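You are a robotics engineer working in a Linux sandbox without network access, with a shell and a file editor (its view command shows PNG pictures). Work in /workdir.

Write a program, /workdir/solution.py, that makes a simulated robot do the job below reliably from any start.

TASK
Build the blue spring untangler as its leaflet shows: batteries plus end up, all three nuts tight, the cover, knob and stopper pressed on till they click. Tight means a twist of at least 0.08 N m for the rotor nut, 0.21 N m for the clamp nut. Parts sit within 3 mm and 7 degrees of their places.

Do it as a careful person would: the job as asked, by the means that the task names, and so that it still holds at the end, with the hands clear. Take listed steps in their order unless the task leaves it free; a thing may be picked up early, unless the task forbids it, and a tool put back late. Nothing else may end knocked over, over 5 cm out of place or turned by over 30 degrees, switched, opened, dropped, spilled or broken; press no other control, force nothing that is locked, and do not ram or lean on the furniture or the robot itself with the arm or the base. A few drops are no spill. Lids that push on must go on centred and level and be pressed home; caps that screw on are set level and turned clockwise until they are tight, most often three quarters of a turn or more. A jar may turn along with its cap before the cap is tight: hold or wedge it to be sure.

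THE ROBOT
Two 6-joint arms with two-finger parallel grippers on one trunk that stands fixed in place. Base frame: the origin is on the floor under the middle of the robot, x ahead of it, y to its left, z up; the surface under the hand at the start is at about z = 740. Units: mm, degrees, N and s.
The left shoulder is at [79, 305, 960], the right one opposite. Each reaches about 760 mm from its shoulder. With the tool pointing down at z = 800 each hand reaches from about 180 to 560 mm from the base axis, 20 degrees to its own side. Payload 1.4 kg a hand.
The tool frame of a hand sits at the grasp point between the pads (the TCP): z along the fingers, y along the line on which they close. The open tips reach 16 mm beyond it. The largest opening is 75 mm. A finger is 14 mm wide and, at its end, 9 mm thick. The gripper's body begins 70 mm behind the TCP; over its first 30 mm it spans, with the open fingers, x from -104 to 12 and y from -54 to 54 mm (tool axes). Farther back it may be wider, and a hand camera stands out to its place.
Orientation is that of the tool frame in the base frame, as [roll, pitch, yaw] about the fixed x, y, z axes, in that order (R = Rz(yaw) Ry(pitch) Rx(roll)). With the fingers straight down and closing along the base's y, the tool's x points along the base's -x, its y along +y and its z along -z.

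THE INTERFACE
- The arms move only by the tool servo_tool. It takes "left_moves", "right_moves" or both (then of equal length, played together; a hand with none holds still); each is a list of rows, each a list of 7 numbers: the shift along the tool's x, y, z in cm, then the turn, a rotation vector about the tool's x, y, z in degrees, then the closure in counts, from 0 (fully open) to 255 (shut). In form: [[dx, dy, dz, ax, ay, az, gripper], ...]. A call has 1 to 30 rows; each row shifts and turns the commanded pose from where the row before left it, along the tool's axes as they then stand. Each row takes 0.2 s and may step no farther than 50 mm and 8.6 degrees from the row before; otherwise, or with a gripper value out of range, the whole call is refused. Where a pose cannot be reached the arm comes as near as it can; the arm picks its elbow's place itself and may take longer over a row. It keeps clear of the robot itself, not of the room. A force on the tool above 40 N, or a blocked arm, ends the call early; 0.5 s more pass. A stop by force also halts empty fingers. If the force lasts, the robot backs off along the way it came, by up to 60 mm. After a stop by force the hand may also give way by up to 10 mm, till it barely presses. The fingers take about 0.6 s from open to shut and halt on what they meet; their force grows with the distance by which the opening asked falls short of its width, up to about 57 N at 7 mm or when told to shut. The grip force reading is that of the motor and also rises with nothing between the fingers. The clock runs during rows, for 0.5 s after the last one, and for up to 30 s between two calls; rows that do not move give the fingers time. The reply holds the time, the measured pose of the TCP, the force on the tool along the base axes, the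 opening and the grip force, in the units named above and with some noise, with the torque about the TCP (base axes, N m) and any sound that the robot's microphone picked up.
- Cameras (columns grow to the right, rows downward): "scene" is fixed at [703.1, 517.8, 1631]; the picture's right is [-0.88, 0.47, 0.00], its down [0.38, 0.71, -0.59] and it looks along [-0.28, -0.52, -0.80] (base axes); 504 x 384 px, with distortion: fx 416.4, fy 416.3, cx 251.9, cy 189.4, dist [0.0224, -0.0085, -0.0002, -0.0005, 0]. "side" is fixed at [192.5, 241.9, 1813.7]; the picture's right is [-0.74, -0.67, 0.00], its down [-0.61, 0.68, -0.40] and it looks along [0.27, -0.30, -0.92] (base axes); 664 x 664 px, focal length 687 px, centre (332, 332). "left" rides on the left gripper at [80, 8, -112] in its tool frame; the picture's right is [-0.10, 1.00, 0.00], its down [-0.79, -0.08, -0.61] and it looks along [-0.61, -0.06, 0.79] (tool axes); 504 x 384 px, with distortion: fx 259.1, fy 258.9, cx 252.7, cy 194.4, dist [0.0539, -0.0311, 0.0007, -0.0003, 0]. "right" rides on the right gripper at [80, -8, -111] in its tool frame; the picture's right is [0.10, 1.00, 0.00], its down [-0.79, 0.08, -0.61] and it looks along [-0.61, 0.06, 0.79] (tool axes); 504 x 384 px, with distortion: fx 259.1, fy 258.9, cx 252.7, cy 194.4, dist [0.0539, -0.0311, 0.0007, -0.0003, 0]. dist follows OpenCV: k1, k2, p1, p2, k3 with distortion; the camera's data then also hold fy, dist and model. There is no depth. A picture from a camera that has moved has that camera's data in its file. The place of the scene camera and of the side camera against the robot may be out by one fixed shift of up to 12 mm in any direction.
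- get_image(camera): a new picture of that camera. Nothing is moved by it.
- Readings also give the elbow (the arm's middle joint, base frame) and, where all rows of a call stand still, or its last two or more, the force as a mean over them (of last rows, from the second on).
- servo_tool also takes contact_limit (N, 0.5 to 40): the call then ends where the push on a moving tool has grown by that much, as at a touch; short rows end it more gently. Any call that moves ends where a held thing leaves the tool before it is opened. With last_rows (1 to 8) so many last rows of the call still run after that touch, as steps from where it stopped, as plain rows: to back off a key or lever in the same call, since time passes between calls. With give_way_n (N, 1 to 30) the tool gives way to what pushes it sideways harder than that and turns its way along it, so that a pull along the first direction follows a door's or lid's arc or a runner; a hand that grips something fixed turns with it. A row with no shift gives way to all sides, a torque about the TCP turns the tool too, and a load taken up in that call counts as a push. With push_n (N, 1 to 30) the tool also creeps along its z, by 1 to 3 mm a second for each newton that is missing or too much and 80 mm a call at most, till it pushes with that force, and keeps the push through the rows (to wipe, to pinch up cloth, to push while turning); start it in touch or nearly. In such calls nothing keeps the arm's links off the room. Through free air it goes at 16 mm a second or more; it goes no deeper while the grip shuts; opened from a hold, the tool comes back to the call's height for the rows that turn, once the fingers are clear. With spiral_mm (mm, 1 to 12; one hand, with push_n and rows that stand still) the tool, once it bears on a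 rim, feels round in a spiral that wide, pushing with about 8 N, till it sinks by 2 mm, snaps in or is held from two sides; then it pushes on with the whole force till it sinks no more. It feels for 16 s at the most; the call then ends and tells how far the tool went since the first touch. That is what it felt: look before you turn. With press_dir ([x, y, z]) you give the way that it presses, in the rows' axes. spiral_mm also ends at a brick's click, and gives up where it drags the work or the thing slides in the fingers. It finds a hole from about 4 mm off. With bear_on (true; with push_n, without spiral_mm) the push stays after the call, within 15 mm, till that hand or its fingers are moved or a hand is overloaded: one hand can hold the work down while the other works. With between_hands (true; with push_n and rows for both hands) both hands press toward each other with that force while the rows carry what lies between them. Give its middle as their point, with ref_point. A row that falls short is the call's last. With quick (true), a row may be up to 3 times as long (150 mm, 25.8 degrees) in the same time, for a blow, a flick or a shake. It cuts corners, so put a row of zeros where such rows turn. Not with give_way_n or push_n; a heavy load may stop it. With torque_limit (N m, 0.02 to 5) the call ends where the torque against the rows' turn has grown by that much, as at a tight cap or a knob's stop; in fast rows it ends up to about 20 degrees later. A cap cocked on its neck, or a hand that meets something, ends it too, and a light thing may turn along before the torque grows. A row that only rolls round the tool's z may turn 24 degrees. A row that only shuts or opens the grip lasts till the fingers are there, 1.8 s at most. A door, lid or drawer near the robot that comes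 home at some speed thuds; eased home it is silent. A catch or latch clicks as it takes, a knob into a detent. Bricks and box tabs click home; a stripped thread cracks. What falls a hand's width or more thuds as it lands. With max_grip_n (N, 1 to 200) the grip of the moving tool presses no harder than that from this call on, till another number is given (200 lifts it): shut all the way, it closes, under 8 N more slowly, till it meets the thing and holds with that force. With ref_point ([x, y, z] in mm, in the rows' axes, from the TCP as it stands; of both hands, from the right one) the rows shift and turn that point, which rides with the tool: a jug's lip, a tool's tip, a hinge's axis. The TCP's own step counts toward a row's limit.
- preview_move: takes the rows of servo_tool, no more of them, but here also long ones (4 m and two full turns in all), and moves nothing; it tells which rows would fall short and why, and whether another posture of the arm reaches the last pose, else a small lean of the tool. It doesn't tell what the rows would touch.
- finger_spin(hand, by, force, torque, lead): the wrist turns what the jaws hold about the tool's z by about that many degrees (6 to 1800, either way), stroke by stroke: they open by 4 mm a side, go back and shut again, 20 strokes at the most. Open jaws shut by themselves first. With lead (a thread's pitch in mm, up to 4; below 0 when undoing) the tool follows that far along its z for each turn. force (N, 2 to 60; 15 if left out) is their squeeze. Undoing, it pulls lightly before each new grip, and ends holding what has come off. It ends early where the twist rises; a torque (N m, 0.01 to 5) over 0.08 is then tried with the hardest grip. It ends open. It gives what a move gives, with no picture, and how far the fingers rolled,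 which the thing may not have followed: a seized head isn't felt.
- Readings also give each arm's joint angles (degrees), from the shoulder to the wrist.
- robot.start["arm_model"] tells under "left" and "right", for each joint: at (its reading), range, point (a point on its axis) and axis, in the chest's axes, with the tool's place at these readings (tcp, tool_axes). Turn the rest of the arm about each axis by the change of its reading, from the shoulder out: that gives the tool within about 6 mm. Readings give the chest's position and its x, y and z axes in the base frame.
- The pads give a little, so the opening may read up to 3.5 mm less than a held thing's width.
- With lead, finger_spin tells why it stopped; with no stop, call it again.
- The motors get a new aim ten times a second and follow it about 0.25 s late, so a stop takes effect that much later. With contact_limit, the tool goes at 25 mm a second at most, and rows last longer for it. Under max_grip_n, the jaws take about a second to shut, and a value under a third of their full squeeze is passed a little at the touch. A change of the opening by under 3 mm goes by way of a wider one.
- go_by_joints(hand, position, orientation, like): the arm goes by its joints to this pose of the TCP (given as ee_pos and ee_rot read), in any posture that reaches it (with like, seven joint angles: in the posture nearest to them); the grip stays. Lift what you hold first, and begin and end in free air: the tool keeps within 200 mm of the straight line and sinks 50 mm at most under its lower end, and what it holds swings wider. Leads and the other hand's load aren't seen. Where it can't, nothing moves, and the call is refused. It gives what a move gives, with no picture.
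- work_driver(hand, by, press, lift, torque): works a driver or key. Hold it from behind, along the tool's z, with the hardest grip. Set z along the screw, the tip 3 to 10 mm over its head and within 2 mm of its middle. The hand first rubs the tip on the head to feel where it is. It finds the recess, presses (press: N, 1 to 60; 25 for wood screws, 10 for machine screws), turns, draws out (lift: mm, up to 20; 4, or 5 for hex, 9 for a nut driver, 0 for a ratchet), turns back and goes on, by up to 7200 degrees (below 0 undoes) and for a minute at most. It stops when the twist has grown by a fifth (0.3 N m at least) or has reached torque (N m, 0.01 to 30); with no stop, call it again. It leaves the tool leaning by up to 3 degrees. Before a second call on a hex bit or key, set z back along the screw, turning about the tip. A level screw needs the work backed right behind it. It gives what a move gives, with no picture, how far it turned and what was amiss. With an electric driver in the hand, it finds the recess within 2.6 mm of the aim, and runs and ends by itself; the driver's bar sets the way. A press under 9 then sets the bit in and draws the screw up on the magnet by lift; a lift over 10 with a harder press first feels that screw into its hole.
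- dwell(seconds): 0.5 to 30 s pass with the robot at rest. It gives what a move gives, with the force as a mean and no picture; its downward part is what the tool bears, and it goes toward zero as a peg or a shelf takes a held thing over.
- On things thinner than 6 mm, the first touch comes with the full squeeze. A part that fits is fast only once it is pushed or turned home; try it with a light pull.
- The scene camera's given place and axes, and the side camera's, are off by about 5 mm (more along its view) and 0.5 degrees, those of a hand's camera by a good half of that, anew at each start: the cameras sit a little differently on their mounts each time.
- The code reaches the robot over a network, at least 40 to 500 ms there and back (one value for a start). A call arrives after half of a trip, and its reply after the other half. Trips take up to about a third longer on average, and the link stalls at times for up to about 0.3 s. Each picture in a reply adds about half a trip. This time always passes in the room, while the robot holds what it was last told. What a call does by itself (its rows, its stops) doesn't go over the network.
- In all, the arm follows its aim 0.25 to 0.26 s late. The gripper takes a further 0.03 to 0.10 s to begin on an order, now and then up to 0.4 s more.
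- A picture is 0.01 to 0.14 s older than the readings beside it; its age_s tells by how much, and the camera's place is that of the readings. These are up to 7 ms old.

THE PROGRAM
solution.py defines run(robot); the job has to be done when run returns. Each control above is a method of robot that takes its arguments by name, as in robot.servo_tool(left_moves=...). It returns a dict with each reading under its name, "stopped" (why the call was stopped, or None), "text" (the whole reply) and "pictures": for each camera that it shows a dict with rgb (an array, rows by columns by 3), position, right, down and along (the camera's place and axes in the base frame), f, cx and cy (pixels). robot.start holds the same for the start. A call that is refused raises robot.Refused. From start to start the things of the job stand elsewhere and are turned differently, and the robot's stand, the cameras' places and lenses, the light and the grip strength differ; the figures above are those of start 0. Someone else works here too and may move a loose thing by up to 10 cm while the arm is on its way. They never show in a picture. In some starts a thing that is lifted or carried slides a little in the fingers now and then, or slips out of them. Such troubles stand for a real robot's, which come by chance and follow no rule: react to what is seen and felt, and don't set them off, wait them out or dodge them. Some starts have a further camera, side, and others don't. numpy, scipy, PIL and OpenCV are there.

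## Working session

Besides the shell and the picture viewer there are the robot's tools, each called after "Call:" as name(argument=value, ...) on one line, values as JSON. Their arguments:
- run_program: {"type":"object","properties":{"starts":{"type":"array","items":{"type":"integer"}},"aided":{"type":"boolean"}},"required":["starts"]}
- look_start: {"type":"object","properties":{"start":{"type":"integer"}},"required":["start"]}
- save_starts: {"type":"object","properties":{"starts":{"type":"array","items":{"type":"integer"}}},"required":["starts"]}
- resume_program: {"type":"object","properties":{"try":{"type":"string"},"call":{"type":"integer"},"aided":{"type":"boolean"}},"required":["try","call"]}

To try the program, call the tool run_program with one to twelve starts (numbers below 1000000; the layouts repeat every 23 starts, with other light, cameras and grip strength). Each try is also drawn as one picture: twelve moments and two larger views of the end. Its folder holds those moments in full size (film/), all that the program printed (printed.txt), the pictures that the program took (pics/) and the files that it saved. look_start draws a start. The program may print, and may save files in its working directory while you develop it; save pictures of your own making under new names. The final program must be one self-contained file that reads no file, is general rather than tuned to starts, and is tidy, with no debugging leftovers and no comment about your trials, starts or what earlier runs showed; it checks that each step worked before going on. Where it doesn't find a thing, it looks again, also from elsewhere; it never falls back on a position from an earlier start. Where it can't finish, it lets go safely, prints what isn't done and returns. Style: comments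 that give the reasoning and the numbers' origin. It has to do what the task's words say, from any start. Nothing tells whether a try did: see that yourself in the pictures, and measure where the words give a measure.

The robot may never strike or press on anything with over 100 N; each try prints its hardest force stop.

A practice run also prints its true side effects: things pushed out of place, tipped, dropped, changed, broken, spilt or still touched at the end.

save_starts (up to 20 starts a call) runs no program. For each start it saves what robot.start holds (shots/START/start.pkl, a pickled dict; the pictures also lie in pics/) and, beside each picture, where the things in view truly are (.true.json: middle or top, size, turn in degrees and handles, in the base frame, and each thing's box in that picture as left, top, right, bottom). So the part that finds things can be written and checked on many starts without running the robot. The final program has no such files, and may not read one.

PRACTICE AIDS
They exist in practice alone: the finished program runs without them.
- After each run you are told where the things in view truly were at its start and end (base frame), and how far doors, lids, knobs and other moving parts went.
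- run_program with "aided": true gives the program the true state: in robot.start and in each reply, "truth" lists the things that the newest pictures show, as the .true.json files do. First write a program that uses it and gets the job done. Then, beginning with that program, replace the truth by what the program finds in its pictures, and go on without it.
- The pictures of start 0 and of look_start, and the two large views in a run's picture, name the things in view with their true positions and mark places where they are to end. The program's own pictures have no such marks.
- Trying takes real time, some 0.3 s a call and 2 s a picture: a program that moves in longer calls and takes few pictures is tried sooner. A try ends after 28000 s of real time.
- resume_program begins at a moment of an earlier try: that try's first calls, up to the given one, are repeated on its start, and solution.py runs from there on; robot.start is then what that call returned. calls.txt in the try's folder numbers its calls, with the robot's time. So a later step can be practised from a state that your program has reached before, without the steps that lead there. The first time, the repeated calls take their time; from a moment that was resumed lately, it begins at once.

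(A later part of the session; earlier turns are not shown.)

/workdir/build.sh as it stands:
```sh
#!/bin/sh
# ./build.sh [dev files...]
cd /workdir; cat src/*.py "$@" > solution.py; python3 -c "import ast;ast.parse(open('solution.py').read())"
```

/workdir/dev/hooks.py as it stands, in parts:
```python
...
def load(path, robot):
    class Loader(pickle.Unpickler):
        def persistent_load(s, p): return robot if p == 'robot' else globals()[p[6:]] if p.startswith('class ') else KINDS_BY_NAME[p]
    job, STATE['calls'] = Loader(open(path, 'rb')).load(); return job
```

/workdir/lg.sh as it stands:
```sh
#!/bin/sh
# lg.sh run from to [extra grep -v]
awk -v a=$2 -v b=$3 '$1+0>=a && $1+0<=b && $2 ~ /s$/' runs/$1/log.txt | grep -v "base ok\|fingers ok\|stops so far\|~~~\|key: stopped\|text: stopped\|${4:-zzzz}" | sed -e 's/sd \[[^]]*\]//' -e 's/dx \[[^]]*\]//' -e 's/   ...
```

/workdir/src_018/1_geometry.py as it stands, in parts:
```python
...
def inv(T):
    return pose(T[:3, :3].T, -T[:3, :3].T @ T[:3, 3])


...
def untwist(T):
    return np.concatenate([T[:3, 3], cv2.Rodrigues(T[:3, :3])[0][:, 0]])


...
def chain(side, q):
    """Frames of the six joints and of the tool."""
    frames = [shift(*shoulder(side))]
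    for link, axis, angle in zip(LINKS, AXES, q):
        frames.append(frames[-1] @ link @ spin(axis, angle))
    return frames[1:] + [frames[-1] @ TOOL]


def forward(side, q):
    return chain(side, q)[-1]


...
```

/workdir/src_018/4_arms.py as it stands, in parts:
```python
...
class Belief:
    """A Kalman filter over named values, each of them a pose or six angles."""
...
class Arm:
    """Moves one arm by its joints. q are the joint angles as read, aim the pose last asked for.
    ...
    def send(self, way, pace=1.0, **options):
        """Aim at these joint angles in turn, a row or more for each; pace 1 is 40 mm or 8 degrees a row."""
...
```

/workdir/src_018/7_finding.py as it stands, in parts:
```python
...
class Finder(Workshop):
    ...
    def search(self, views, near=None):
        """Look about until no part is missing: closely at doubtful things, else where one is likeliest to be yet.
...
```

```bash
cd /workdir && cat src/2_shapes.py | sed -n 95,260p
```

```text
def frame(x, y, a, b, z0, z1, wall):
    """A wall round a rectangle of half sides a and b, with a 1 mm lead-in."""
    return block(x - a, x + a, y - b, y + b, [(0, z0), (0, z1), (wall - 1, z1), (wall, z1 - 1), (wall, z0)], tube=True)


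def rod(radius, z0, z1, at=(0, 0), n=16):
    return lathe([(radius, z0), (radius, z1 - 0.8), (radius - 0.8, z1)], at, n=n)


def ring(outer, inner, z0, z1, at=(0, 0), n=32, arc=None):
    return lathe([(outer, z0), (outer, z1), (inner + 0.6, z1), (inner, z1 - 0.6), (inner, z0)], at, True, n, arc)


def toned(tone, piece):
    return piece + (tone,)


def placed(T, piece):
    return move(T, piece[0]), piece[1]


# ---------------------------------------------------------------- the kit
# All sizes were measured by fitting these shapes to pictures of the kit. The base's frame lies on the
# table under the rotor's shaft, with x toward the leaflet; a part's frame lies in the middle of its
# underside and is turned like the base's once the part is in.

CELLS, KNOB, CUP, CHUTE, POST, SOCKET = (4.4, 102.3), (-81.5, 94.2), -90.2, -49.0, 45.0, 16.0
DECK, HOUSING = 10.0, 55.9

BASE = Mesh(soft_box(-118, 44.7, -65.8, 132.4, 0, DECK, 1.5),
            soft_box(-59.4, 37.4, -58, 58, DECK, HOUSING, 4.1),
            soft_box(-104.2, -58, 70.2, 119.8, DECK, 28.5, 4.9),
            toned(0, rod(2.6, 28.5, 37.9, KNOB, 12)),
            block(-32.4, 41.2, 81.5, 123.3, [(0, DECK), (0, 35.6), (4.5, 35.6), (4.5, DECK)], tube=True),
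            toned(0.35, frame(*CELLS, 32.3, 16.4, DECK, 42.7, 2.6)),
            toned(0.35, box(2.9, 5.9, 89.8, 115, DECK, 42.2)),
            frame(CUP, 0, 24.7, 26.7, DECK, 14.8, 3.4),
            frame(CHUTE, 0, 8.5, 11.6, HOUSING, 63.2, 3.5),
            toned(0, rod(3.8, HOUSING, 141.9, (0, POST))),
            toned(0, rod(3.8, HOUSING, 141.9, (0, -POST))),
            toned(0, block(-3.8, 3.8, -5.4, 5.4, [(0, HOUSING), (0, 73.7), (1, 74.7)])),
            toned(0, rod(2.8, 74.7, 86.8, n=12)),
            ring(31.9, 27.3, HOUSING, 63.5, n=28, arc=(-150, 150)))

# What else stands on the bench, in the base's frame: the bench top, the stretch of it where the parts
# lie, the parts' wooden tray, and (drawn large) the twine, the spools and the next kit.
BENCH, AREA, TRAY = (-262, 300, -430, 420), (-275, 240, -415, 435), (-193, -59, -250, -106)
TRAY_TOP = 9.0
FURNITURE = Mesh(box(*TRAY, 0, TRAY_TOP + 1), lathe([(50, 0), (50, 30)], (258, 338), n=16),
                 box(230, 320, -520, -205, 0, 90), box(-140, 110, -600, -440, 0, 130))
LEAFLET, LEAFLET_PLACE = Mesh(placed(Ry(22), box(0, 4, -215, 215, 0, 330))), shift(118, 35, 0)


class Kind:
    """A sort of part: its shape, its colour, and how it may be held and may lie.

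    fold: how many turns about z leave it the same (0: all). zone: the heights between which pads find a hold.
    floor: the fingers stay above this. widths: how wide it is for each heading of the hand (degrees from the
    part's x) that finds a hold; one number if all do. rests: how it may lie besides standing; rare: how it may
    after a fall. flat: how far from its middle a flat side still gives a hold. wall: an open end is held by its
    wall, this far from the middle. bare: above this height it is bare metal.
    """

    def __init__(self, name, colour, fold, zone, floor, widths, rests, *pieces, rare=(), flat=0, wall=0, bare=99):
        self.name, self.colour, self.fold, self.zone, self.floor = name, colour, fold, zone, floor
        self.widths = widths if isinstance(widths, dict) else dict.fromkeys(range(0, 360, 10), widths)
        self.mesh, self.flat, self.wall, self.bare = Mesh(*pieces), flat, wall, bare
        self.points = self.mesh.points(3)
        self.height, self.radius = self.mesh.V[:, 2].max(), norm(self.mesh.V[:, :2]).max()
        self.middle = np.array([0, 0, self.height / 2])
        self.rests = [self.resting(R) for R in (np.eye(4),) + rests + rare]
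        self.usual = self.rests[:1 + len(rests)]

    def painted(self, T):
        """Which faces show the kind's colour; the upright faces of steel mirror the table."""
        return self.mesh.N @ T[2, :3] > 0.5 if self.colour == 'steel' else self.mesh.V[self.mesh.F, 2].min(1) < self.bare

    def resting(self, R):
        """The part turned by R, with its middle over the origin and its lowest point level with that."""
        x, y, _ = move(R, self.middle)
        return shift(-x, -y, -move(R, self.mesh.V)[:, 2].min()) @ R


def oblong(across_y, across_x):
    return {0: across_y, 90: across_x, 180: across_y, 270: across_x}


SIDE, OVER = Ry(90), Ry(180)
SLOPE = shift(-0.7, 0, 13.2) @ Ry(-6.2)
CELL = Kind('battery', 'green', 0, (33, 47), 35, 25.2, (SIDE,),
            toned(0.5, lathe([(11.8, 0), (12.6, 0.8), (12.6, 37.2)])),
            rod(12.62, 37.2, 48.3, n=32), lathe([(3.2, 48.3), (3.2, 50)], n=12), rare=(OVER,), bare=37)
DIAL = Kind('speed knob', 'yellow', 0, (3, 15.5), 3, 25.6, (SIDE,),
            lathe([(12.7, 0), (12.7, 15.8), (11.2, 17.3)]))
COVER = Kind('battery cover', 'dark', 2, (6, 26), 8, {0: 39.8, 180: 39.8}, (Rx(90),),
             box(-36.5, 36.5, -19.9, 19.9, 0, 27.3), flat=28)
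SPACER = Kind('spacer', 'yellow', 0, (1, 9.5), 2, 23.6, (),
              ring(11.7, 7.2, 0, 9.9))
ROTOR = Kind('rotor', 'light', 2, (1, 8.5), 2, 45.5, (),
             toned(0, lathe([(22.75, 0), (22.75, 8.9)], n=48)), box(-4.1, 4.1, -5.4, 5.4, 8.9, 8.95),
             *[toned(0, ring(7.1, 4.4, 8.9, 15.8, (0, y), 20)) for y in (SOCKET, -SOCKET)])
ROTOR_NUT = Kind('rotor nut', 'steel', 0, (8, 17.5), 10, 17.8, (SIDE,),
                 toned(0.7, lathe([(6.3, 0), (6.3, 7.6)], n=20)), ring(8.9, 2.6, 7.6, 18, n=24), rare=(OVER,))
PEG = Kind('peg', 'red', 0, (21, 31), 20.5, 8.4, (SIDE,),
           lathe([(3.1, 0), (4.15, 1.1), (4.15, 31), (3.1, 32.1)], n=20))
BIN = Kind('cup', 'purple', 2, (16, 35), 14, oblong(46, 42), (SIDE, Rx(90)),
           block(-21, 21, -23, 23, [(0, 0), (0, 36.5), (2.9, 36.5), (2.9, 2)], 5.3, True),
           box(-18, 18, -20, 20, 0, 2), rare=(OVER,), flat=10)
DRUM = Kind('drum', 'yellow', 1, (38, 58), 38, 54, (),
            lathe([(27, 0), (27, 59.6), (23.5, 59.6), (23.5, 0)], tube=True, n=48), box(-32, -23.5, -12.5, 12.5, 0, 6.3),
            toned(0, lathe([(27.05, 18.4), (27.05, 35.5), (23.45, 35.5), (23.45, 18.4)], tube=True, n=9, arc=(151, 209))))
SLIDE = Kind('chute', 'steel', 1, (14, 25), 13, oblong(26.3, 44), (Rx(69), Rx(-69)),
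             placed(SLOPE, box(-21.5, 21.5, -13.2, -9.8, 0, 12)), placed(SLOPE, box(-21.5, 21.5, 9.8, 13.2, 0, 12)),
             placed(SLOPE, box(-21.5, 21.5, -9.8, 9.8, 0, 1.7)), box(-4.8, 4.8, -8.1, 8.1, 0, 14),
             rare=(Ry(-32.2), Ry(44.3), OVER), wall=11.5)
PLATE = Kind('plate', 'light', 2, (1, 8.5), 2, 56, (),
             ring(28, 10, 0, 8.9, n=48), ring(11.2, 4, 0, 8.9, (0, POST), 24), ring(11.2, 4, 0, 8.9, (0, -POST), 24),
             box(-9.2, 9.2, 24, 39, 0, 8.9), box(-9.2, 9.2, -39, -24, 0, 8.9))
CLAMP_NUT = Kind('clamp nut', 'dark', 0, (5, 16.3), 4, 28, (SIDE,),
                 lathe([(9, 0), (9, 4.6)], n=24), lathe([(13.5, 4.6), (13.5, 16.7)]),
                 toned(0.3, lathe([(3.85, 16.7), (3.85, 16.75)], n=16)), rare=(OVER,))
HOPPER = Kind('hopper', 'red', 0, (32.5, 41.5), 26, 46.7, (Ry(68),),
              lathe([(8.6, 0), (9.5, 1), (9.5, 7.8), (13.4, 7.8), (13.4, 12), (12.4, 12), (23.35, 32), (23.35, 42),
                     (20.2, 42), (20.2, 32), (6.6, 12), (6.6, 0)], tube=True, n=40), rare=(OVER,))
STOPPER = Kind('stopper', 'dark', 0, (14, 25), 11, 14.8, (),
               lathe([(19.6, 0), (19.6, 6)]), lathe([(23.5, 6), (23.5, 9)], n=48), lathe([(6.4, 9), (7.6, 25.3)], n=24))
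# the box under the knob, by which the base can be pulled
HANDLE = Kind('base', None, 2, (3, 16), 3, oblong(49.6, 46.2), (), box(-23.1, 23.1, -24.8, 24.8, 0, 18.5))
HANDLE_PLACE = shift(-81.1, 95, DECK)


# ---------------------------------------------------------------- the hand
# A finger's cross sections as the hand's camera shows them: (z, front x, back x, thickness), in the tool's frame.

FINGER = ((-56, 9.7, -77, 22.8), (-35, 6.6, -44.3, 16.9), (-12, 6.9, -26.3, 7), (7, 6.2, -13.3, 4), (16.1, 5.9, -6.8, 2.5))
FINGERS = [Mesh(toned(-1, loft([np.array([(a, s * 0.4, z), (a, s * (0.4 + t), z), (b, s * (0.4 + t / 2), z), (b, s * 0.4, z)])[::s]
                                for z, a, b, t in FINGER]))) for s in (1, -1)]
PALM = Mesh(box(-104, 12, -56, 56, -100, -56), lathe([(32, -200), (32, -100)], (-44, 0), n=10),
            box(12, 92, -20, 20, -125, -98))
# To the touch the hand is larger than it looks. Felt out with a rod, a finger is a stair of boxes; then come
# the body, the motor and the camera. Each is (x0, x1, y0, y1, z0, z1), a finger's with y counted from its pad.
STAIR = np.array([(-7, 7, 0, 9, 4, 16), (-31, 7, 0, 11.5, -14.5, 4), (-52, 7, 0, 17.5, -34.5, -14.5), (-81, 10, 0, 25, -54, -34.5)])
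BODY = np.array([(-112, 12, -56, 56, -100, -54), (-76, -12, -32, 32, -200, -100), (12, 92, -20, 20, -124, -100)])
# the forearm and the wrist, drawn large, in the frames of the elbow and the wrist's pitch
FOREARM_MESH, WRIST_MESH = Mesh(box(0, 290, -42, 42, 15, 100)), Mesh(box(-50, 50, -55, 55, -110, 40))
# the robot's own slab under the shoulders, as the fixed cameras show it
SLAB = Mesh(box(100, 184, -435, 435, 838, 884))
# besides the tips, these can be lowest
HAND_CORNERS = np.array([(x0, y, z1) for x0, *_, z1 in STAIR[1:] for y in (-45, 45)] + list(Mesh(*[box(*b) for b in BODY]).V))


def fingers(width):
    return FINGERS[0].at(shift(0, width / 2, 0)) + FINGERS[1].at(shift(0, -width / 2, 0))


def hand_gap(P, width, opening):
    """Distance to the nearest of the points P (tool frame) from a hand that opens from width to opening; negative inside."""
    P, least = P[(np.abs(P - [-10, 0, -92]) < [130, 95, 140]).all(1)], 30.0
    P[:, 1] = np.abs(P[:, 1])
    for solid in np.vstack([STAIR + np.array([0, 0, width, opening, 0, 0]) / 2, BODY]):
        gaps = np.maximum(solid[::2] - P, P - solid[1::2])
        gaps = gaps[gaps.max(1) < least]
        least = (norm(np.maximum(gaps, 0)) + np.minimum(gaps.max(1), 0)).min(initial=least)
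    return least
```

```bash
cd /workdir && grep -n "SETBACK\|SKIP" runs/018_start136/log.txt | head -20; c=$(grep "would meet" runs/018_start136/log.txt | head -1 | awk '{print $1}'); ./lg.sh 018_start136 $((c-22)) $((c+6)) | cut -c1-220; grep -m3 "would meet" runs/018_start136/log.txt | cut -c1-600; grep -l "would meet" runs/*/log.txt
```

```text
103:  57   183s   SETBACK the left arm was stopped: stopped in row 10 (left hand): the held thing left the tool; the commanded pose is now the measured one
106:  59   185s   SETBACK the battery has slipped from the fingers
672: 532  1424s    SETBACK the right arm was stopped: stopped in row 19 (right hand): the held thing left the tool; the commanded pose is now the measured one
675: 534  1426s   SETBACK the peg has slipped from the fingers
736: 574  1567s    SETBACK the right arm was stopped: it would meet the robot
741: 577  1569s    SETBACK the right arm was stopped: it would meet the robot
746: 580  1572s    SETBACK the right arm was stopped: it would meet the robot
751: 583  1575s    SETBACK the right arm was stopped: it would meet the robot
752: 583  1575s SKIPPED Hopeless('the peg would not go in')
759: 586  1577s    SETBACK the right arm was stopped: it would meet the robot
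764: 589  1580s    SETBACK the right arm was stopped: it would meet the robot
769: 592  1583s    SETBACK the right arm was stopped: it would meet the robot
774: 595  1585s    SETBACK the right arm was stopped: it would meet the robot
779: 598  1588s    SETBACK the right arm was stopped: it would meet the robot
784: 601  1591s    SETBACK the right arm was stopped: it would meet the robot
785: 601  1591s SKIPPED Hopeless('the cup would not go in')
792: 604  1593s    SETBACK the right arm was stopped: it would meet the robot
797: 607  1596s    SETBACK the right arm was stopped: it would meet the robot
802: 610  1599s    SETBACK the right arm was stopped: it would meet the robot
807: 613  1601s    SETBACK the right arm was stopped: it would meet the robot
 552 1498s r part ok sh 1.00 pr 0.98 n 38 d 129 -> [ 60. -102.1 48.6] lean 89.6 yaw 14.8 | err [ 0.2 -3.3 -0.2] true tilt 89 yaw -180
 552 1498s set_down 24.4
 554 1508s settle calls 2 miss 1.5 sag [ 0. -3. 1. -1. 1. 0.]
 554 1508s travel right [ 54.3 35.4 89.9 41.5 -26.9 -68.4] miss 1.5
 555 1508s r part ok sh 0.95 pr 0.92 n 39 d 128 -> [-199.4 82.8 91.1] lean 89.7 yaw -30.2 | err [-0.4 -1.7 1.2] true tilt 89 yaw 165
 556 1513s settle calls 1 miss 0.9 sag [-0. -3. 1. -1. 1. 1.]
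 557 1515s bear [-200.1 82.3 6.2] lean 90.3 yaw 162.7 w 7.4 F [-0.3, -0.9, 0.1]
 557 1515s let_go 24.4
 559 1517s grip 24 w 24.4 force 0.1
 560 1522s settle calls 1 miss 1.2 sag [ 0. -2. 0. 1. 1. 1.]
 560 1522s inspect peg
 561 1524s travel right [ 49.1 38.9 91.7 30. -8.7 -34.3] miss 2.9
 563 1530s travel right [ 39.8 35.3 101.4 25. 37.1 58.3] miss 3.5
 564 1530s prove peg 0.90 [-200.3 80.9 5.8] lean 90.8 yaw -159.6 | err [-0.2 -3.2 1.6] true tilt 90 yaw 164
 564 1530s plan peg peg peg right cost 8 -16/48>140/-35 open 24/24 tcp [12. 0. 34.] final False cpu 305
 564 1530s aside right cost 8 -16/48>140/-35 open 24/24 tcp [12. 0. 34.] [-173.8 91.5 0.4]
 564 1530s shift_aside peg 
 564 1530s take peg 
 566 1551s settle calls 2 miss 0.8 sag [ 0. -1. 2. -2. 1. 1.]
 566 1551s travel right [ 64. 26.5 90.4 49.3 -46.4 -75.7] miss 0.8
 568 1557s settle calls 1 miss 2.4 sag [ 1. 1. -2. 1. 1. -0.]
 569 1557s r part ok sh 0.91 pr 0.87 n 35 d 181 -> [-168.4 72.9 4.5] lean 90.1 yaw 165.5 | err [ 0.8 -2.2 0.5] true tilt 90 yaw 164
 571 1563s settle calls 2 miss 0.6 sag [ 1. 3. -4. 2. 3. -0.]
 572 1563s r part ok sh 0.97 pr 0.94 n 30 d 177 -> [-168.9 73.1 4.7] lean 90.2 yaw 165.1 | err [ 0.3 -2.1 0.7] true tilt 90 yaw 164
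 573 1565s grip 0 w 7.3 force 45.7
 574 1567s key: right hand out of reach, approached as far as the arm can row 6 (row 6: the arm would meet the robot's body; short by 3.0 mm and 0.0 degrees)
 574 1567s SETBACK the right arm was stopped: it would meet the robot
 574 1567s recover
 575 1568s park left 
 576 1568s put_away
 577 1569s key: right hand out of reach, approached as far as the arm can row 1 (row 1: the arm would meet the robot's body; short by 4.0 mm and 2.0 degrees)
 577 1569s SETBACK the right arm was stopped: it would meet the robot
 577 1569s recover
 578 1570s park left 
 579 1571s put_away
 580 1572s key: right hand out of reach, approached as far as the arm can row 1 (row 1: the arm would meet the robot's body; short by 5.0 mm and 2.0 degrees)
 580 1572s SETBACK the right arm was stopped: it would meet the robot
 580 1572s recover
 574  1567s      key: right hand out of reach, approached as far as the arm can row 6 (row 6: the arm would meet the robot's body; short by 3.0 mm and 0.0 degrees)
 574  1567s    SETBACK the right arm was stopped: it would meet the robot
 577  1569s      key: right hand out of reach, approached as far as the arm can row 1 (row 1: the arm would meet the robot's body; short by 4.0 mm and 2.0 degrees)
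runs/012_start35/log.txt
runs/014_start56/log.txt
runs/018_start136/log.txt
```

```bash
cd /workdir && grep -n "SETBACK\|SKIP" runs/018_start125/log.txt | cut -c1-150| head -30; c=$(grep " swing " runs/018_start125/log.txt | head -1 | awk '{print $1}'); ./lg.sh 018_start125 $((c)) $((c+110)) "settle calls" | cut -c1-170
```

```text
561: 388   985s    SETBACK the right arm was stopped: stopped in row 10 (right hand): the held thing left the tool; the commanded pose is now the meas
564: 396  1000s     SETBACK the right arm stays 12 mm from where it is sent
583: 431  1107s    SETBACK the right arm was stopped: stopped in row 9 (right hand): the held thing left the tool; the commanded pose is now the measu
586: 439  1122s     SETBACK the right arm stays 12 mm from where it is sent
605: 460  1181s    SETBACK the right arm was stopped: stopped in row 9 (right hand): the held thing left the tool; the commanded pose is now the measu
608: 468  1196s     SETBACK the right arm stays 12 mm from where it is sent
627: 489  1254s    SETBACK the right arm was stopped: stopped in row 9 (right hand): the held thing left the tool; the commanded pose is now the measu
630: 497  1270s     SETBACK the right arm stays 12 mm from where it is sent
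649: 515  1318s    SETBACK the right arm was stopped: stopped in row 8 (right hand): the held thing left the tool; the commanded pose is now the measu
652: 523  1332s     SETBACK the right arm stays 11 mm from where it is sent
653: 523  1332s SKIPPED Hopeless('the rotor nut would not go in')
 330 802s r part ok sh 0.66 pr 0.59 n 61 d 223 -> [ 0.5 -0.4 81.3] lean 1.4 yaw -90.1 | err [-2. 1.3 0.3] true tilt 0 yaw -110
 330 802s screw rotor nut
 330 802s swing rotor nut right 385.0>335.0 open 27.8 tilt 64 cpu 175
 331 812s park left 
 334 822s travel right [ 23.3 18.4 120.3 -23. 0.9 1.6] miss 1.8
 335 822s r part ok sh 0.98 pr 0.91 n 65 d 162 -> [ 0.1 -0.1 81.3] lean 0.1 yaw -0.0 | err [-2.2 1.4 0.3] true tilt 0 yaw -110
 337 827s measure height 6.61 base 0.1
 338 827s r part ok sh 0.85 pr 0.78 n 95 d 141 -> [ 0.1 0. 81. ] lean 0.1 yaw 0.0 | err [-2.3 1.5 -0. ] true tilt 0 yaw -110
 341 834s measure height 6.27 base 0.1
 341 834s run_down -0.6
 366 916s r part ok sh 0.79 pr 0.73 n 101 d 143 -> [ 0.2 0.1 79.4] lean 0.1 yaw -0.0 | err [-2.2 0.9 -0.6] true tilt 0 yaw 51
 369 922s measure height 4.67 base 0.2
 388 985s SETBACK the right arm was stopped: stopped in row 10 (right hand): the held thing left the tool
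 391 989s r part ok sh 0.88 pr 0.77 n 77 d 151 -> [ 0.1 -0. 78. ] lean 0.1 yaw -0.0 | err [-2.6 0.2 -1. ] true tilt 0 yaw -25
 396 1000s SETBACK the right arm stays 12 mm from where it is sent
 396 1000s recover
 397 1001s park left 
 399 1008s park right 
 400 1008s screw rotor nut
 400 1008s swing rotor nut right 385.0>335.0 open 27.8 tilt 64 cpu 187
 400 1008s park left 
 402 1023s travel right [ 23.3 19. 120.4 -23.8 0.8 1.3] miss 1.9
 403 1023s r part ok sh 1.00 pr 0.92 n 67 d 161 -> [ 0.2 -0.1 78.6] lean 0.2 yaw -0.0 | err [-2.8 0.4 -0.4] true tilt 0 yaw -25
 406 1030s measure height 3.90 base 0.2
 407 1030s r part ok sh 0.90 pr 0.77 n 97 d 140 -> [ 0.1 -0. 78.1] lean 0.1 yaw 0.0 | err [-2.8 0.5 -0.9] true tilt 0 yaw -25
 407 1030s measure height 3.44 base 0.1
 407 1030s run_down -0.6
 431 1107s SETBACK the right arm was stopped: stopped in row 9 (right hand): the held thing left the tool
 434 1111s r part ok sh 0.77 pr 0.66 n 88 d 153 -> [ 0.1 0. 76.5] lean 0.1 yaw -0.0 | err [-2.3 0.2 -0.5] true tilt 0 yaw 177
 439 1122s SETBACK the right arm stays 12 mm from where it is sent
 439 1122s recover
 440 1123s park left 
```

```bash
cd /workdir && ls runs/018_start125 | head -30; sed -n '341,346p' runs/018_start125/calls.txt | cut -c1-400; for r in 012_start35 014_start56; do grep -m2 -B6 "would meet" runs/$r/log.txt | cut -c1-200; done
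```

```text
calls.txt
film
film.png
fits
log.txt
pics
printed.txt
solution.py
state_0026_battery.pkl
state_0061_battery.pkl
state_0098_speed_knob.pkl
state_0132_battery_cover.pkl
state_0178_spacer.pkl
state_0213_rotor.pkl
state_0279_rotor_nut.pkl
state_0523_peg.pkl
state_0563_peg.pkl
state_0594_cup.pkl
state_0633_drum.pkl
state_0697_chute.pkl
state_0744_plate.pkl
state_0782_clamp_nut.pkl
state_0896_clamp_nut.pkl
state_1080_hopper.pkl
state_1117_stopper.pkl
state_1152_end.pkl
survey.pkl
views.pkl
341 833.6 s servo_tool
342 837.2 s servo_tool
343 840.4 s servo_tool
344 843.8 s servo_tool
345 847.0 s servo_tool
346 850.4 s servo_tool
  35    97s     l base ok  sh 0.54 pr 0.50 n 567 d 263 dx [-0.2 -1.4 -1.4  0.2  0.1 -0.1] sd [1.  1.  0.9 0.2 0.2 0.2]
  35    97s     l part ok  sh 0.94 pr 0.88 n 170 d 177 dx [ 0.2 -0.1  0.3 -0.1 -0.3 -0. ] sd [2.3 1.3 1.5 1.2 1.9 1. ] -> [  2.9 198.8  44.7] lean 0.1 yaw 2.5 | err [-1.7  0.3  3.7] true tilt 0 yaw -1
  35    97s  insert battery 
  36   103s      settle calls 1 miss 0.9 sag [ 0. -4.  1. -2.  2.  1.]
  36   103s   travel left   [ 5.  55.7 52.3 65.2 17.5 64.6] miss 0.9
  36   103s   watch  38.7
  38   112s       key: right hand out of reach, approached as far as the arm can row 1 (row 1: the arm would meet the other arm; short by 24.0 mm and 3.0 degrees)
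--
  44   122s      settle calls 1 miss 0.7 sag [ 1. -6. -2. -0.  3.  0.]
  45   122s      r base ok  sh 0.77 pr 0.65 n 627 d 353 dx [-0.1  0.   0.2  0.1  0.1 -0. ] sd [0.5 0.3 0.3 0.1 0.2 0.2]
  45   122s      r part ok  sh 0.84 pr 0.78 n 77 d 359 dx [-0.2 -0.  -0.1 -0.1  0.1  0. ] sd [0.6 0.5 0.5 0.4 0.4 1. ] -> [ 18.5 101.7  47.3] lean 0.2 yaw 50.0 | err [-0.1 -0.8  0.3] true tilt 0 yaw -
  46   122s      l base ok  sh 0.66 pr 0.58 n 576 d 182 dx [-0.1  0.3  0.1  0.1 -0.1  0.1] sd [0.4 0.4 0.3 0.1 0.1 0.1]
  46   122s      l part ok  sh 0.94 pr 0.88 n 101 d 177 dx [ 0.   0.1  0.   0.   0.1 -0. ] sd [0.4 0.2 0.3 0.3 0.4 1. ] -> [ 18.4 101.5  47.3] lean 0.3 yaw 50.1 | err [-0.1 -0.9  0.3] true tilt 0 yaw 
  47   126s   bear    [ 19.8 102.5  36.4] lean 0.4 yaw 50.4 w 24.6 F [-0.2, 0.4, -0.4]
  48   127s      key: left hand out of reach, approached as far as the arm can row 2 (row 2: the arm would meet the other arm; short by 4.0 mm and 1.0 degrees)
 415  1151s    l part ok  sh 0.77 pr 0.70 n 82 d 299 dx [ 0.2  0.4 -0.8  0.1 -0.   5.4] sd [ 0.8  0.8  2.   1.   1.  15. ] -> [  1.4  43.7 131.8] lean 0.3 yaw 4.9 | err [ 1.8 -1.8 -0.8] true tilt 0 ya
 416  1151s    r base ok  sh 0.94 pr 0.90 n 168 d 240 dx [-0.1  0.8  0.9  0.2 -0.1  0.1] sd [1.7 2.1 0.9 0.3 0.3 0.4]
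 416  1151s    r part ok  sh 0.88 pr 0.76 n 139 d 172 dx [-1.2  0.6  0.4 -0.4 -0.4 -7.2] sd [ 0.8  0.7  0.6  0.9  0.9 11.4] -> [  0.6  44.  132.2] lean 0.3 yaw -2.3 | err [ 0.9 -1.5 -0.4] true tilt 0 
 420  1163s    settle calls 4 miss 0.9 sag [ 3. -3. -6.  5.  0. -3.]
 421  1165s  grip 0.0 10.0 w 27.1 force 13.4
 422  1168s    felt w 27.1 grip 13.4 F [0.9, 0.4, 1.9] tq [0.03, 0.12, 0.05] [[2.96, 1.29, 2.01]] lag [  65.  -44.  -10.   52. -165.  -49.] turn -0.88 z 7.8
 423  1171s    key: right hand out of reach, approached as far as the arm can row 9 (row 9: the arm would meet the other arm; short by 0.0 mm and 3.0 degrees)
 423  1171s  SETBACK the right arm was stopped: it would meet the robot
```

```bash
cd /workdir && for r in runs/018_* runs/017_*; do grep -H " swing " $r/log.txt | sed -e 's/runs.//; s/.log.txt//; s/  */ /g; s/cpu.*//' | awk '{k=$1; sub(/:.*/,"",k); $1="";$2="";$3=""; print k, $0}' | sed 's/ [0-9]*s / /' | uniq -c; done | cut -c1-110
```

```text
      1 018_start116    swing rotor nut right 385.0>335.0 open 27.8 tilt 64
      1 018_start116    swing clamp nut right 425.0>335.0 open 38.0 tilt 46
      1 018_start116    clamp nut right 415.0>325.0 open 44.0 tilt 35
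      1 018_start116    clamp nut right 430.0>340.0 open 38.0 tilt 46
      1 018_start118    swing rotor nut right 385.0>335.0 open 27.8 tilt 64
      1 018_start118    clamp nut left 370.0>280.0 open 44.0 tilt 35
      1 018_start118    clamp nut right 430.0>340.0 open 38.0 tilt 30
      1 018_start118    clamp nut left 370.0>280.0 open 44.0 tilt 35
      1 018_start120    swing rotor nut left 385.0>335.0 open 27.8 tilt 64
      1 018_start120    swing clamp nut left 385.0>295.0 open 38.0 tilt 46
      1 018_start120    clamp nut left 380.0>290.0 open 38.0 tilt 46
      1 018_start120    clamp nut right 440.0>350.0 open 38.0 tilt 52
      1 018_start120    clamp nut left 385.0>295.0 open 38.0 tilt 46
      1 018_start122    swing rotor nut left 385.0>335.0 open 27.8 tilt 64
      1 018_start122    swing clamp nut left 380.0>290.0 open 38.0 tilt 30
      1 018_start122    swing clamp nut left 370.0>280.0 open 44.0 tilt 43
      1 018_start122    clamp nut left 380.0>290.0 open 38.0 tilt 30
      1 018_start122    clamp nut left 370.0>280.0 open 44.0 tilt 43
      5 018_start125    swing rotor nut right 385.0>335.0 open 27.8 tilt 64
      1 018_start125    swing clamp nut right 435.0>345.0 open 38.0 tilt 43
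      1 018_start125    swing clamp nut right 435.0>315.0 open 38.0 tilt 35
      1 018_start125    clamp nut right 430.0>340.0 open 38.0 tilt 35
      1 018_start127    swing rotor nut left 385.0>335.0 open 27.8 tilt 64
      1 018_start127    swing clamp nut left 425.0>305.0 open 38.0 tilt 20
      1 018_start127    swing clamp nut left 410.0>290.0 open 38.0 tilt 25
      1 018_start127    swing clamp nut left 420.0>300.0 open 38.0 tilt 20
      1 018_start127    clamp nut left 410.0>290.0 open 38.0 tilt 25
      1 018_start128    swing rotor nut left 385.0>335.0 open 27.8 tilt 64
      1 018_start128    swing clamp nut left 395.0>275.0 open 38.0 tilt 35
      1 018_start128    swing clamp nut right 440.0>350.0 open 38.0 tilt 43
      1 018_start128    swing clamp nut left 395.0>275.0 open 38.0 tilt 35
      2 018_start129    swing rotor nut left 385.0>335.0 open 27.8 tilt 64
      1 018_start129    swing clamp nut left 415.0>295.0 open 38.0 tilt 20
      1 018_start129    clamp nut left 405.0>285.0 open 38.0 tilt 25
      1 018_start129    clamp nut left 415.0>295.0 open 38.0 tilt 20
      5 018_start132    swing rotor nut right 385.0>335.0 open 27.8 tilt 64
      1 018_start132    swing clamp nut right 430.0>340.0 open 38.0 tilt 52
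      1 018_start132    swing clamp nut right 420.0>330.0 open 38.0 tilt 43
      1 018_start132    clamp nut right 430.0>340.0 open 38.0 tilt 52
      1 018_start133    swing rotor nut right 385.0>335.0 open 27.8 tilt 64
      1 018_start133    swing clamp nut right 435.0>345.0 open 44.0 tilt 35
      1 018_start133    swing clamp nut right 430.0>310.0 open 38.0 tilt 30
      1 018_start133    swing clamp nut right 430.0>340.0 open 38.0 tilt 30
      1 018_start136    swing rotor nut right 385.0>335.0 open 27.8 tilt 64
      1 017_start102    swing clamp nut right 435.0>345.0 open 38.0 tilt 35
      1 017_start102    swing clamp nut right 440.0>320.0 open 38.0 tilt 30
      2 017_start102    swing clamp nut right 435.0>345.0 open 38.0 tilt 35
      2 017_start104    swing rotor nut left 385.0>335.0 open 27.8 tilt 64
      1 017_start106    swing clamp nut left 420.0>300.0 open 38.0 tilt 20
      1 017_start106    swing clamp nut left 415.0>295.0 open 38.0 tilt 20
      1 017_start106    swing clamp nut left 405.0>285.0 open 38.0 tilt 25
      1 017_start106    swing clamp nut left 370.0>280.0 open 38.0 tilt 25
      1 017_start106    swing clamp nut left 345.0>275.0 open 38.0 tilt 30
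      1 017_start106    swing clamp nut left 395.0>275.0 open 38.0 tilt 52
      1 017_start106    swing clamp nut left 415.0>295.0 open 38.0 tilt 20
      1 017_start109    swing rotor nut right 385.0>335.0 open 27.8 tilt 64
      2 017_start92    swing rotor nut right 385.0>335.0 open 27.8 tilt 64
      1 017_start94    swing clamp nut right 445.0>325.0 open 38.0 tilt 35
      1 017_start94    swing clamp nut right 440.0>320.0 open 38.0 tilt 20
      1 017_start94    swing clamp nut right 445.0>325.0 open 38.0 tilt 30
      1 017_start99    swing clamp nut left 380.0>290.0 open 38.0 tilt 30
      1 017_start99    swing clamp nut left 350.0>280.0 open 38.0 tilt 35
      1 017_start99    swing clamp nut left 370.0>280.0 open 38.0 tilt 43
      1 017_start99    swing clamp nut left 350.0>280.0 open 38.0 tilt 35
```

```bash
cd /workdir && cat dev/run2.py dev/cfg2.py; cat > dev/guard.py <<'EOF'

import pickle
def run(robot):
    belief = Belief(*[(hand, what) for hand in ('left', 'right') for what in ('offsets', 'mount', 'play')])
    arms = [Arm(robot, belief, h) for h in ('left', 'right')]
    rng, out = np.random.default_rng(1), []
    for arm in arms: arm.send([np.array([arm.q[0], -10, 100, 60, 0, 0]), np.array([60 * arm.side, -10, 100, 60, 0, 0])])
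    for arm in arms[::-1]:
        s = arm.side; home = np.array([-25 * s, 10, 85, 50, 0, 0.]); arm.send([home, home])
        for k in range(260 if s < 0 else 60):
            while True:
                q = np.array([-s * rng.uniform(25, 100), rng.uniform(-10, 65), rng.uniform(60, 150), rng.uniform(-50, 85), rng.uniform(-80, 80), rng.uniform(-110, 110)])
                T = forward(s, q)
                if 740 < T[2, 3] < 1050 and T[2, 2] < -0.1 and T[0, 3] > 200: break
            first = np.r_[home[0], q[1:]]
            way = list(np.linspace(home, first, 9)[1:]) + list(np.linspace(first, q, 23)[1:])
            aims = [forward(s, x) for x in way]
            rows = [np.r_[x[:3] / 10, np.degrees(x[3:])].round(5).tolist() + [0] for x in (untwist(inv(a) @ b) for a, b in zip([arm.aim] + aims, aims))]
            try: text = robot.preview_move(**{arm.hand + '_moves': rows})['text']
            except robot.Refused as e: text = 'REFUSED ' + str(e)
            out.append((s, way, text))
        arm.send([np.array([60 * s, -10, 100, 60, 0, 0])])
    pickle.dump(out, open('guard.pkl', 'wb'))
    for o in out[:5]: print(o[2][:400])
EOF
./build.sh dev/guard.py
```

```text
def run(robot):
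    job = Job(robot); rng = np.random.default_rng(0); D = []; B = np.abs(Arm.STICK)
    for arm in job.arms: arm.send([job.parking(arm)])
    def both(ways, tag):
        rows = {}
        for arm, way in zip(job.arms, ways):
            rows[arm.hand + '_moves'] = []
            for q in way:
                T = forward(arm.side, q); x = untwist(inv(arm.aim) @ T); arm.aim = T
                rows[arm.hand + '_moves'].append(np.r_[x[:3] / 10, np.degrees(x[3:])].tolist() + [0])
        r = robot.servo_tool(**rows)
        for arm in job.arms: arm.note(r)
        D.append((tag, np.array(ways), np.array([arm.q for arm in job.arms]), r['stopped']))
    for p, q0 in enumerate(([35, 42, 56, 42, 13, 28], [35, 25, 85, 45, -20, -40], [35, 0, 122, 40, 0, 5])):
        Q = np.array([np.array(q0) * [s, 1, 1, 1, 1, 1] for s in (1, -1)], float)
        for arm, q in zip(job.arms, Q): arm.send([q])
        x = np.zeros((2, 6)); sg = np.ones((2, 6))
        for k in range(60):
            flip = (rng.random((2, 6)) < .15) | (x * sg > 3); sg = np.where(flip, -sg, sg)
            x = x + sg * rng.choice([0, .15, .3, .3, .6, 1.5], (2, 6))
            both((Q + x * B)[:, None], (p, 'step'))
        for name, amps, per in (('a', Arm.DYING, 1), ('b', list(np.linspace(2.8, .9, 14)) + [0], 1), ('c', list(np.repeat(np.linspace(1.6, .7, 8), 2)) + [0], 2))[:3]:
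            for k in range(7):
                g = Q + rng.uniform(-1, 1, (2, 6)) * B
                both(np.array([g + Arm.STICK * a * (-1) ** (i // per) for i, a in enumerate(amps)]).transpose(1, 0, 2), (p, name))
    pickle.dump(D, open('D.pkl', 'wb'))
LINES = {12: -9, 14: -4, 35: 3, 37: 10, 58: 16, 60: 21, 81: 26, 83: 32}
```

Call:
run_program(starts=[136], aided=true)

```text
start 136: the program ran to its end; ended at 69 s after 328 calls; force stops 0; side effects: none; picture: runs/019_start136/film.png
truly, at the start (base frame, mm): battery cell middle [476.0, 326.0, 765.0], turned 52.0 degrees; beater peg middle [563.0, -294.0, 756.0], turned 48.0 degrees; battery cell middle [334.0, 120.0, 765.0], turned -16.0 degrees; beater peg middle [449.0, -336.0, 756.0], turned -154.0 degrees; spacer ring middle [497.0, 160.0, 745.0], turned -124.0 degrees; beater rotor middle [558.0, 230.0, 748.0], turned -67.0 degrees; untangler drum middle [524.0, -352.0, 770.0], turned 180.0 degrees; outlet chute middle [306.0, -216.0, 754.0], turned 131.0 degrees; spring cup middle [642.0, 243.0, 759.0], turned 93.0 degrees; drum plate middle [564.0, -225.0, 744.0], turned 16.0 degrees; feed hopper middle [576.0, -230.0, 770.0], turned -65.0 degrees; battery cover middle [320.0, 324.0, 754.0], turned 122.0 degrees; speed knob middle [561.0, 131.0, 749.0], turned -66.0 degrees; rotor nut middle [338.0, -72.0, 749.0], turned -13.0 degrees; clamp nut middle [311.0, 219.0, 748.0], turned 36.0 degrees; clamp nut middle [326.0, -117.0, 748.0], turned 16.0 degrees
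truly, at the end (base frame, mm): battery cell middle [476.0, 326.0, 765.0], turned 52.0 degrees; beater peg middle [563.0, -294.0, 756.0], turned 48.0 degrees; battery cell middle [334.0, 120.0, 765.0], turned -16.0 degrees; beater peg middle [449.0, -336.0, 756.0], turned -154.0 degrees; spacer ring middle [497.0, 160.0, 745.0], turned -124.0 degrees; beater rotor middle [558.0, 230.0, 748.0], turned -67.0 degrees; untangler drum middle [524.0, -352.0, 770.0], turned 180.0 degrees; outlet chute middle [306.0, -216.0, 754.0], turned 131.0 degrees; spring cup middle [642.0, 243.0, 759.0], turned 93.0 degrees; drum plate middle [564.0, -225.0, 744.0], turned 16.0 degrees; feed hopper middle [576.0, -230.0, 770.0], turned -65.0 degrees; battery cover middle [320.0, 324.0, 754.0], turned 122.0 degrees; speed knob middle [561.0, 131.0, 749.0], turned -66.0 degrees; rotor nut middle [338.0, -72.0, 749.0], turned -13.0 degrees; clamp nut middle [311.0, 219.0, 748.0], turned 36.0 degrees; clamp nut middle [326.0, -117.0, 748.0], turned 16.0 degrees
every row is in reach
every row is in reach
every row is in reach
every row is in reach
every row is in reach
```

```bash
cd /workdir && cat > g1.py <<'EOF'
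from lib import *
import re
D=pickle.load(open('runs/019_start136/guard.pkl','rb'))
from collections import Counter
print(Counter(re.sub(r'[\d.]+','#',t)[:150] for s,w,t in D).most_common(8))
good=[];bad=[]
for s,w,t in D:
    m=re.search(r"row (\d+)[^;]*robot's body",t)
    if t.startswith('every'): good+=[(s,q) for q in w[8::3]]
    elif m: 
        k=int(m.group(1)); bad.append((s,w[k-1],w[k-2],t[:120]))
print(len(good),len(bad))
for s,q,p,t in bad[:45]:
    F=chain(s,q); print(s,q,'elbow',F[2][:3,3],'wp',F[3][:3,3],'w2',F[4][:3,3],'tcp',F[6][:3,3])
EOF
python3 g1.py
```

```text
[('every row is in reach', 271), ("right hand would fall short: row #, #, #, # (row #: the arm would meet the robot's body; short by # mm and # degrees; no clear posture reaches the las", 6), ("right hand would fall short: row #, #, #, #, # (row #: the arm would meet the robot's body; short by # mm and # degrees; no clear posture reaches the ", 4), ("left hand would fall short: row #, #, #, #, # (row #: the arm would meet the robot's body; short by # mm and # degrees; no clear posture reaches the l", 4), ("right hand would fall short: row #, #, # (row #: the arm would meet the robot's body; short by # mm and # degrees; no clear posture reaches the last p", 3), ("right hand would fall short: row #, #, #, #, #, #, #, #, #, #, #, #, #, #, #, #, #, #, #, #, #, #, #, # (row #: the arm would meet the robot's body; s", 3), ("right hand would fall short: row #, #, #, #, #, #, #, #, #, #, #, #, #, #, #, #, #, #, #, #, #, #, # (row #: the arm would meet the robot's body; shor", 3), ("right hand would fall short: row #, # (row #: the arm would meet the robot's body; short by # mm and # degrees; no clear posture reaches the last pose", 3)]
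2168 47
-1 [ 69.   61.   91.4  52.  -69.5 -73.4] elbow [ 149.8  -65.7 1087.9] wp [209.4  89.8 898.4] w2 [198.5  61.2 831. ] tcp [311.6 -37.7 747.3]
-1 [ 71.4  59.1  97.3 -45.4 -51.  -46.7] elbow [ 138.7  -66.2 1095.4] wp [187.4  78.6 894.7] w2 [209.4 144.  868. ] tcp [347.9 213.4 793.3]
-1 [  74.3   39.   114.9  -15.2  -60.8 -102.5] elbow [ 110.3 -120.6 1165. ] wp [153.9  35.  971.4] w2 [167.   82.  915.8] tcp [309.7 130.8 832.9]
-1 [ 59.6  49.9 119.  -44.5  -3.  -69.1] elbow [ 172.4 -108.5 1130. ] wp [225.9 -17.3 901. ] w2 [256.8  35.4 859.1] tcp [294.5 163.7 751. ]
-1 [ 64.4  39.   97.   50.5   5.3 104.4] elbow [ 140.4 -132.3 1165.3] wp [ 232.7   60.3 1031. ] w2 [229.1  52.8 957.5] tcp [250.2  33.8 787.8]
-1 [ 25.   49.3 130.7  65.8 -42.5  92.7] elbow [ 259.5 -207.  1132.2] wp [ 313.7 -181.7  887.2] w2 [ 252.5 -210.2  856.9] tcp [ 237.8 -376.9  817.1]
-1 [ 25.   52.1 135.   53.6 -53.4  11.9] elbow [ 267.  -203.5 1122.1] wp [ 293.3 -191.2  871.5] w2 [ 234.8 -218.5  835.3] tcp [ 201.8 -387.1  828. ]
-1 [ 25.   34.  149.1  32.8 -53.4  95.2] elbow [ 211.9 -229.1 1178.8] wp [ 254.1 -209.5  930.9] w2 [ 214.7 -227.9  871.1] tcp [ 251.1 -387.1  817. ]
-1 [ 62.1  53.4 120.9 -32.7 -46.3  86.1] elbow [ 168.5  -95.  1117.4] wp [207.8 -20.8 879.5] w2 [229.3  19.8 821.4] tcp [385.3  -7.1 754.3]
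-1 [ 25.   47.8 149.7  19.3 -68.1  54.5] elbow [ 255.3 -209.  1137.5] wp [ 240.6 -215.8  885.8] w2 [ 200.5 -234.5  826.4] tcp [ 237.2 -402.4  818.6]
-1 [ 75.   41.5 108.3   0.9 -34.1  18.1] elbow [ 110.3 -111.7 1157.7] wp [155.5  57.5 976.1] w2 [164.9  92.5 911.6] tcp [272.9  91.8 777.8]
-1 [ 76.2  59.6  74.5  69.6 -52.4  19.9] elbow [ 119.   -59.5 1093.7] wp [170.9 152.  966.3] w2 [163.8 123.1 898.6] tcp [282.9  17.8 833. ]
-1 [ 72.9  14.4 139.2 -32.3 -68.1 -23. ] elbow [  85.2 -218.2 1215.7] wp [ 133.2  -62.6 1023. ] w2 [151.8  -2.2 984.7] tcp [306.6  -2.1 909.6]
-1 [ 65.5  42.8 127.8 -11.6 -65.2 -38.4] elbow [ 142.6 -118.7 1153.8] wp [183.7 -28.4 921.9] w2 [194.7  -4.2 852.9] tcp [322.4 -60.3 752.2]
-1 [ 27.   61.4 138.9  37.1 -79.2  31.7] elbow [ 284.3 -185.6 1086.3] wp [ 258.6 -198.7  835.7] w2 [ 203.  -227.   795.9] tcp [ 254.8 -388.8  822.8]
-1 [ 51.9  20.  135.2  57.  -28.1 106.3] elbow [ 128.1 -213.2 1208.1] wp [ 225.1  -89.4 1010.8] w2 [ 200.8 -120.5  948.2] tcp [ 256.5 -236.8  834.4]
-1 [ 57.9  43.8 123.7  54.9 -67.1  77.2] elbow [ 167.7 -128.1 1150.5] wp [226.9 -33.6 924.2] w2 [200.4 -76.  869.6] tcp [ 331.5 -186.7  857.6]
-1 [ 69.8  21.6 144.9 -16.6 -41.8  37.4] elbow [ 100.4 -189.9 1205.4] wp [140.2 -81.6 981.1] w2 [153.  -46.7 917.1] tcp [283.7 -70.3 807.8]
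-1 [ 25.   54.8 139.5  42.3 -50.   30.8] elbow [ 273.7 -200.3 1112. ] wp [ 271.3 -201.5  859.8] w2 [ 215.3 -227.6  819.1] tcp [ 188.5 -396.6  801.5]
-1 [ 79.   50.3  92.9  -1.7 -41.2  87.9] elbow [ 102.7  -81.  1128.6] wp [140.  110.3 968.4] w2 [148.9 155.5 910.5] tcp [300.  185.8 834.2]
-1 [ 38.9  39.6 144.7  31.2 -72.9 -20. ] elbow [ 206.7 -181.9 1163.4] wp [ 238.8 -155.9  914.5] w2 [ 205.3 -182.9  854.4] tcp [ 247.3 -347.5  826.9]
-1 [ 25.   34.4 139.   34.4 -69.2 -52.6] elbow [ 213.4 -228.5 1177.8] wp [ 292.9 -191.4  941.3] w2 [ 261.6 -206.   875.9] tcp [ 261.7 -363.7  807.2]
-1 [ 69.   63.5  95.1  33.8 -61.8 109.3] elbow [ 151.8  -60.7 1077.6] wp [203.8  74.8 871.3] w2 [198.   59.8 799. ] tcp [355.1   5.1 755. ]
-1 [ 32.1  12.9 144.9  14.7  29.5  95.4] elbow [ 126.8 -258.1 1217.4] wp [ 252.3 -179.3 1013.3] w2 [ 260.6 -174.1  939.9] tcp [ 259.2 -123.1  775.7]
-1 [ 48.8  45.4 148.4 -42.3 -71.9 107.6] elbow [ 196.9 -143.6 1145.5] wp [ 196.8 -143.8  893.3] w2 [ 220.1 -117.2  828.3] tcp [ 360.2 -216.9  824.3]
-1 [ 84.5  24.1 125.6  64.9 -71.4 100.4] elbow [  72.3 -172.9 1201. ] wp [  89.1    1.9 1020. ] w2 [ 85.1 -39.9 959.1] tcp [255.7 -56.8 944.5]
-1 [ 69.3  63.   89.6 -38.8  19.2  30.8] elbow [ 150.1  -61.1 1079.7] wp [208.7  94.1 889.8] w2 [232.6 157.5 859.9] tcp [249.1 295.7 758.8]
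-1 [ 33.2  36.3 144.9 -44.7  43.3 -32.3] elbow [ 207.5 -203.7 1172.9] wp [ 253.6 -173.5  926.7] w2 [ 296.3 -145.7  873.1] tcp [262.5 -11.  771.5]
-1 [ 37.9  22.6 146.    1.9 -55.6 -38.8] elbow [ 155.8 -225.5 1203.8] wp [ 240.5 -159.7  975.4] w2 [ 250.1 -152.2  902.5] tcp [ 313.3 -257.   781.6]
-1 [ 74.1  64.7  75.8  18.7 -64.4  39.4] elbow [ 130.9  -51.2 1072.7] wp [186.3 143.1 921.8] w2 [193.5 168.4 852.6] tcp [345.2 109.2 797. ]
-1 [ 65.4  58.7  80.3  -9.3  -3.  -80. ] elbow [ 162.3  -76.7 1097.1] wp [248.1 110.4 951.4] w2 [271.8 162.2 904.1] tcp [292.1 289.8 790.6]
-1 [ 70.   48.7 109.5 -10.7 -57.   99.4] elbow [ 134.8  -94.8 1134.1] wp [185.1  42.9 928.8] w2 [198.7  80.3 866.4] tcp [364.   57.5 824.5]
-1 [ 46.8  48.9 146.  -39.3 -61.7  46.2] elbow [ 209.8 -140.6 1133.7] wp [ 206.5 -144.1  881.5] w2 [ 227.5 -121.8  814.1] tcp [ 340.6 -237.3  755.2]
-1 [ 36.1  28.1 126.6  43.  -38.5 -64.7] elbow [ 176.6 -214.9 1192.9] wp [ 305.  -121.   997.1] w2 [ 286.9 -134.3  926.6] tcp [ 277.1 -231.   784.6]
-1 [ 68.1  44.7  85.5  64.9 -20.8  45.3] elbow [ 136.8 -109.1 1147.6] wp [ 221.1  100.3 1035. ] w2 [213.9  82.4 963.6] tcp [270.6 -13.2 832.4]
1 [-25.   43.3 138.2  42.2  36.  -79.1] elbow [ 242.1  215.1 1152.3] wp [290.7 192.4 905.8] w2 [244.4 214.  852.2] tcp [226.6 368.7 779. ]
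1 [-66.7  46.5 121.5  -8.7  57.  -35. ] elbow [ 143.7  105.9 1141.9] wp [187.2   5.  914.8] w2 [197.6 -19.1 845.6] tcp [334.6  49.9 767.9]
1 [-29.6  53.  116.8  54.7  47.4  35.7] elbow [ 260.8  186.1 1118.8] wp [349.9 135.6 888.3] w2 [304.7 161.2 835.5] tcp [254.3 310.6 766.8]
1 [-66.1  46.6 111.5  65.5  53.2 -88.8] elbow [ 145.8  106.4 1141.5] wp [205.5 -28.  936.6] w2 [184.8  18.6 883. ] tcp [312.3 124.5 837. ]
1 [-72.5  59.1  76.4  45.6  23.3 -52.2] elbow [ 134.    64.9 1095.7] wp [ 198.5 -139.8  963.2] w2 [ 198.1 -138.5  889.2] tcp [282.5 -81.  750.8]
1 [-69.8  54.9 107.8 -37.5  58.  -94.8] elbow [ 141.3   78.5 1111.8] wp [186.1 -43.6 895.7] w2 [ 207.  -100.3  852.9] tcp [376.2 -84.8 826.5]
1 [-44.6  46.3 137.2  37.1  52.9 -15.1] elbow [ 210.   151.9 1142.4] wp [242.1 120.2 894.3] w2 [207.9 154.  838. ] tcp [240.8 317.6 796.4]
1 [-72.6  61.9  84.1  -4.5  73.6  67.7] elbow [ 135.5   58.7 1084.5] wp [ 191.2 -119.6  915. ] w2 [ 205.  -163.6  857.1] tcp [ 358.3 -158.2  779.4]
1 [-75.   57.   83.8  70.2  67.7  -8.9] elbow [ 122.6   67.  1103.9] wp [ 174.9 -127.6  952.2] w2 [165.1 -90.9 888.7] tcp [298.9  13.9 862.3]
1 [-72.6  63.7  72.7  77.   59.9 -42.9] elbow [ 137.    55.1 1076.9] wp [ 200.7 -147.6  941. ] w2 [ 188.5 -108.8  879.2] tcp [322.5  -5.3 848.8]
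```

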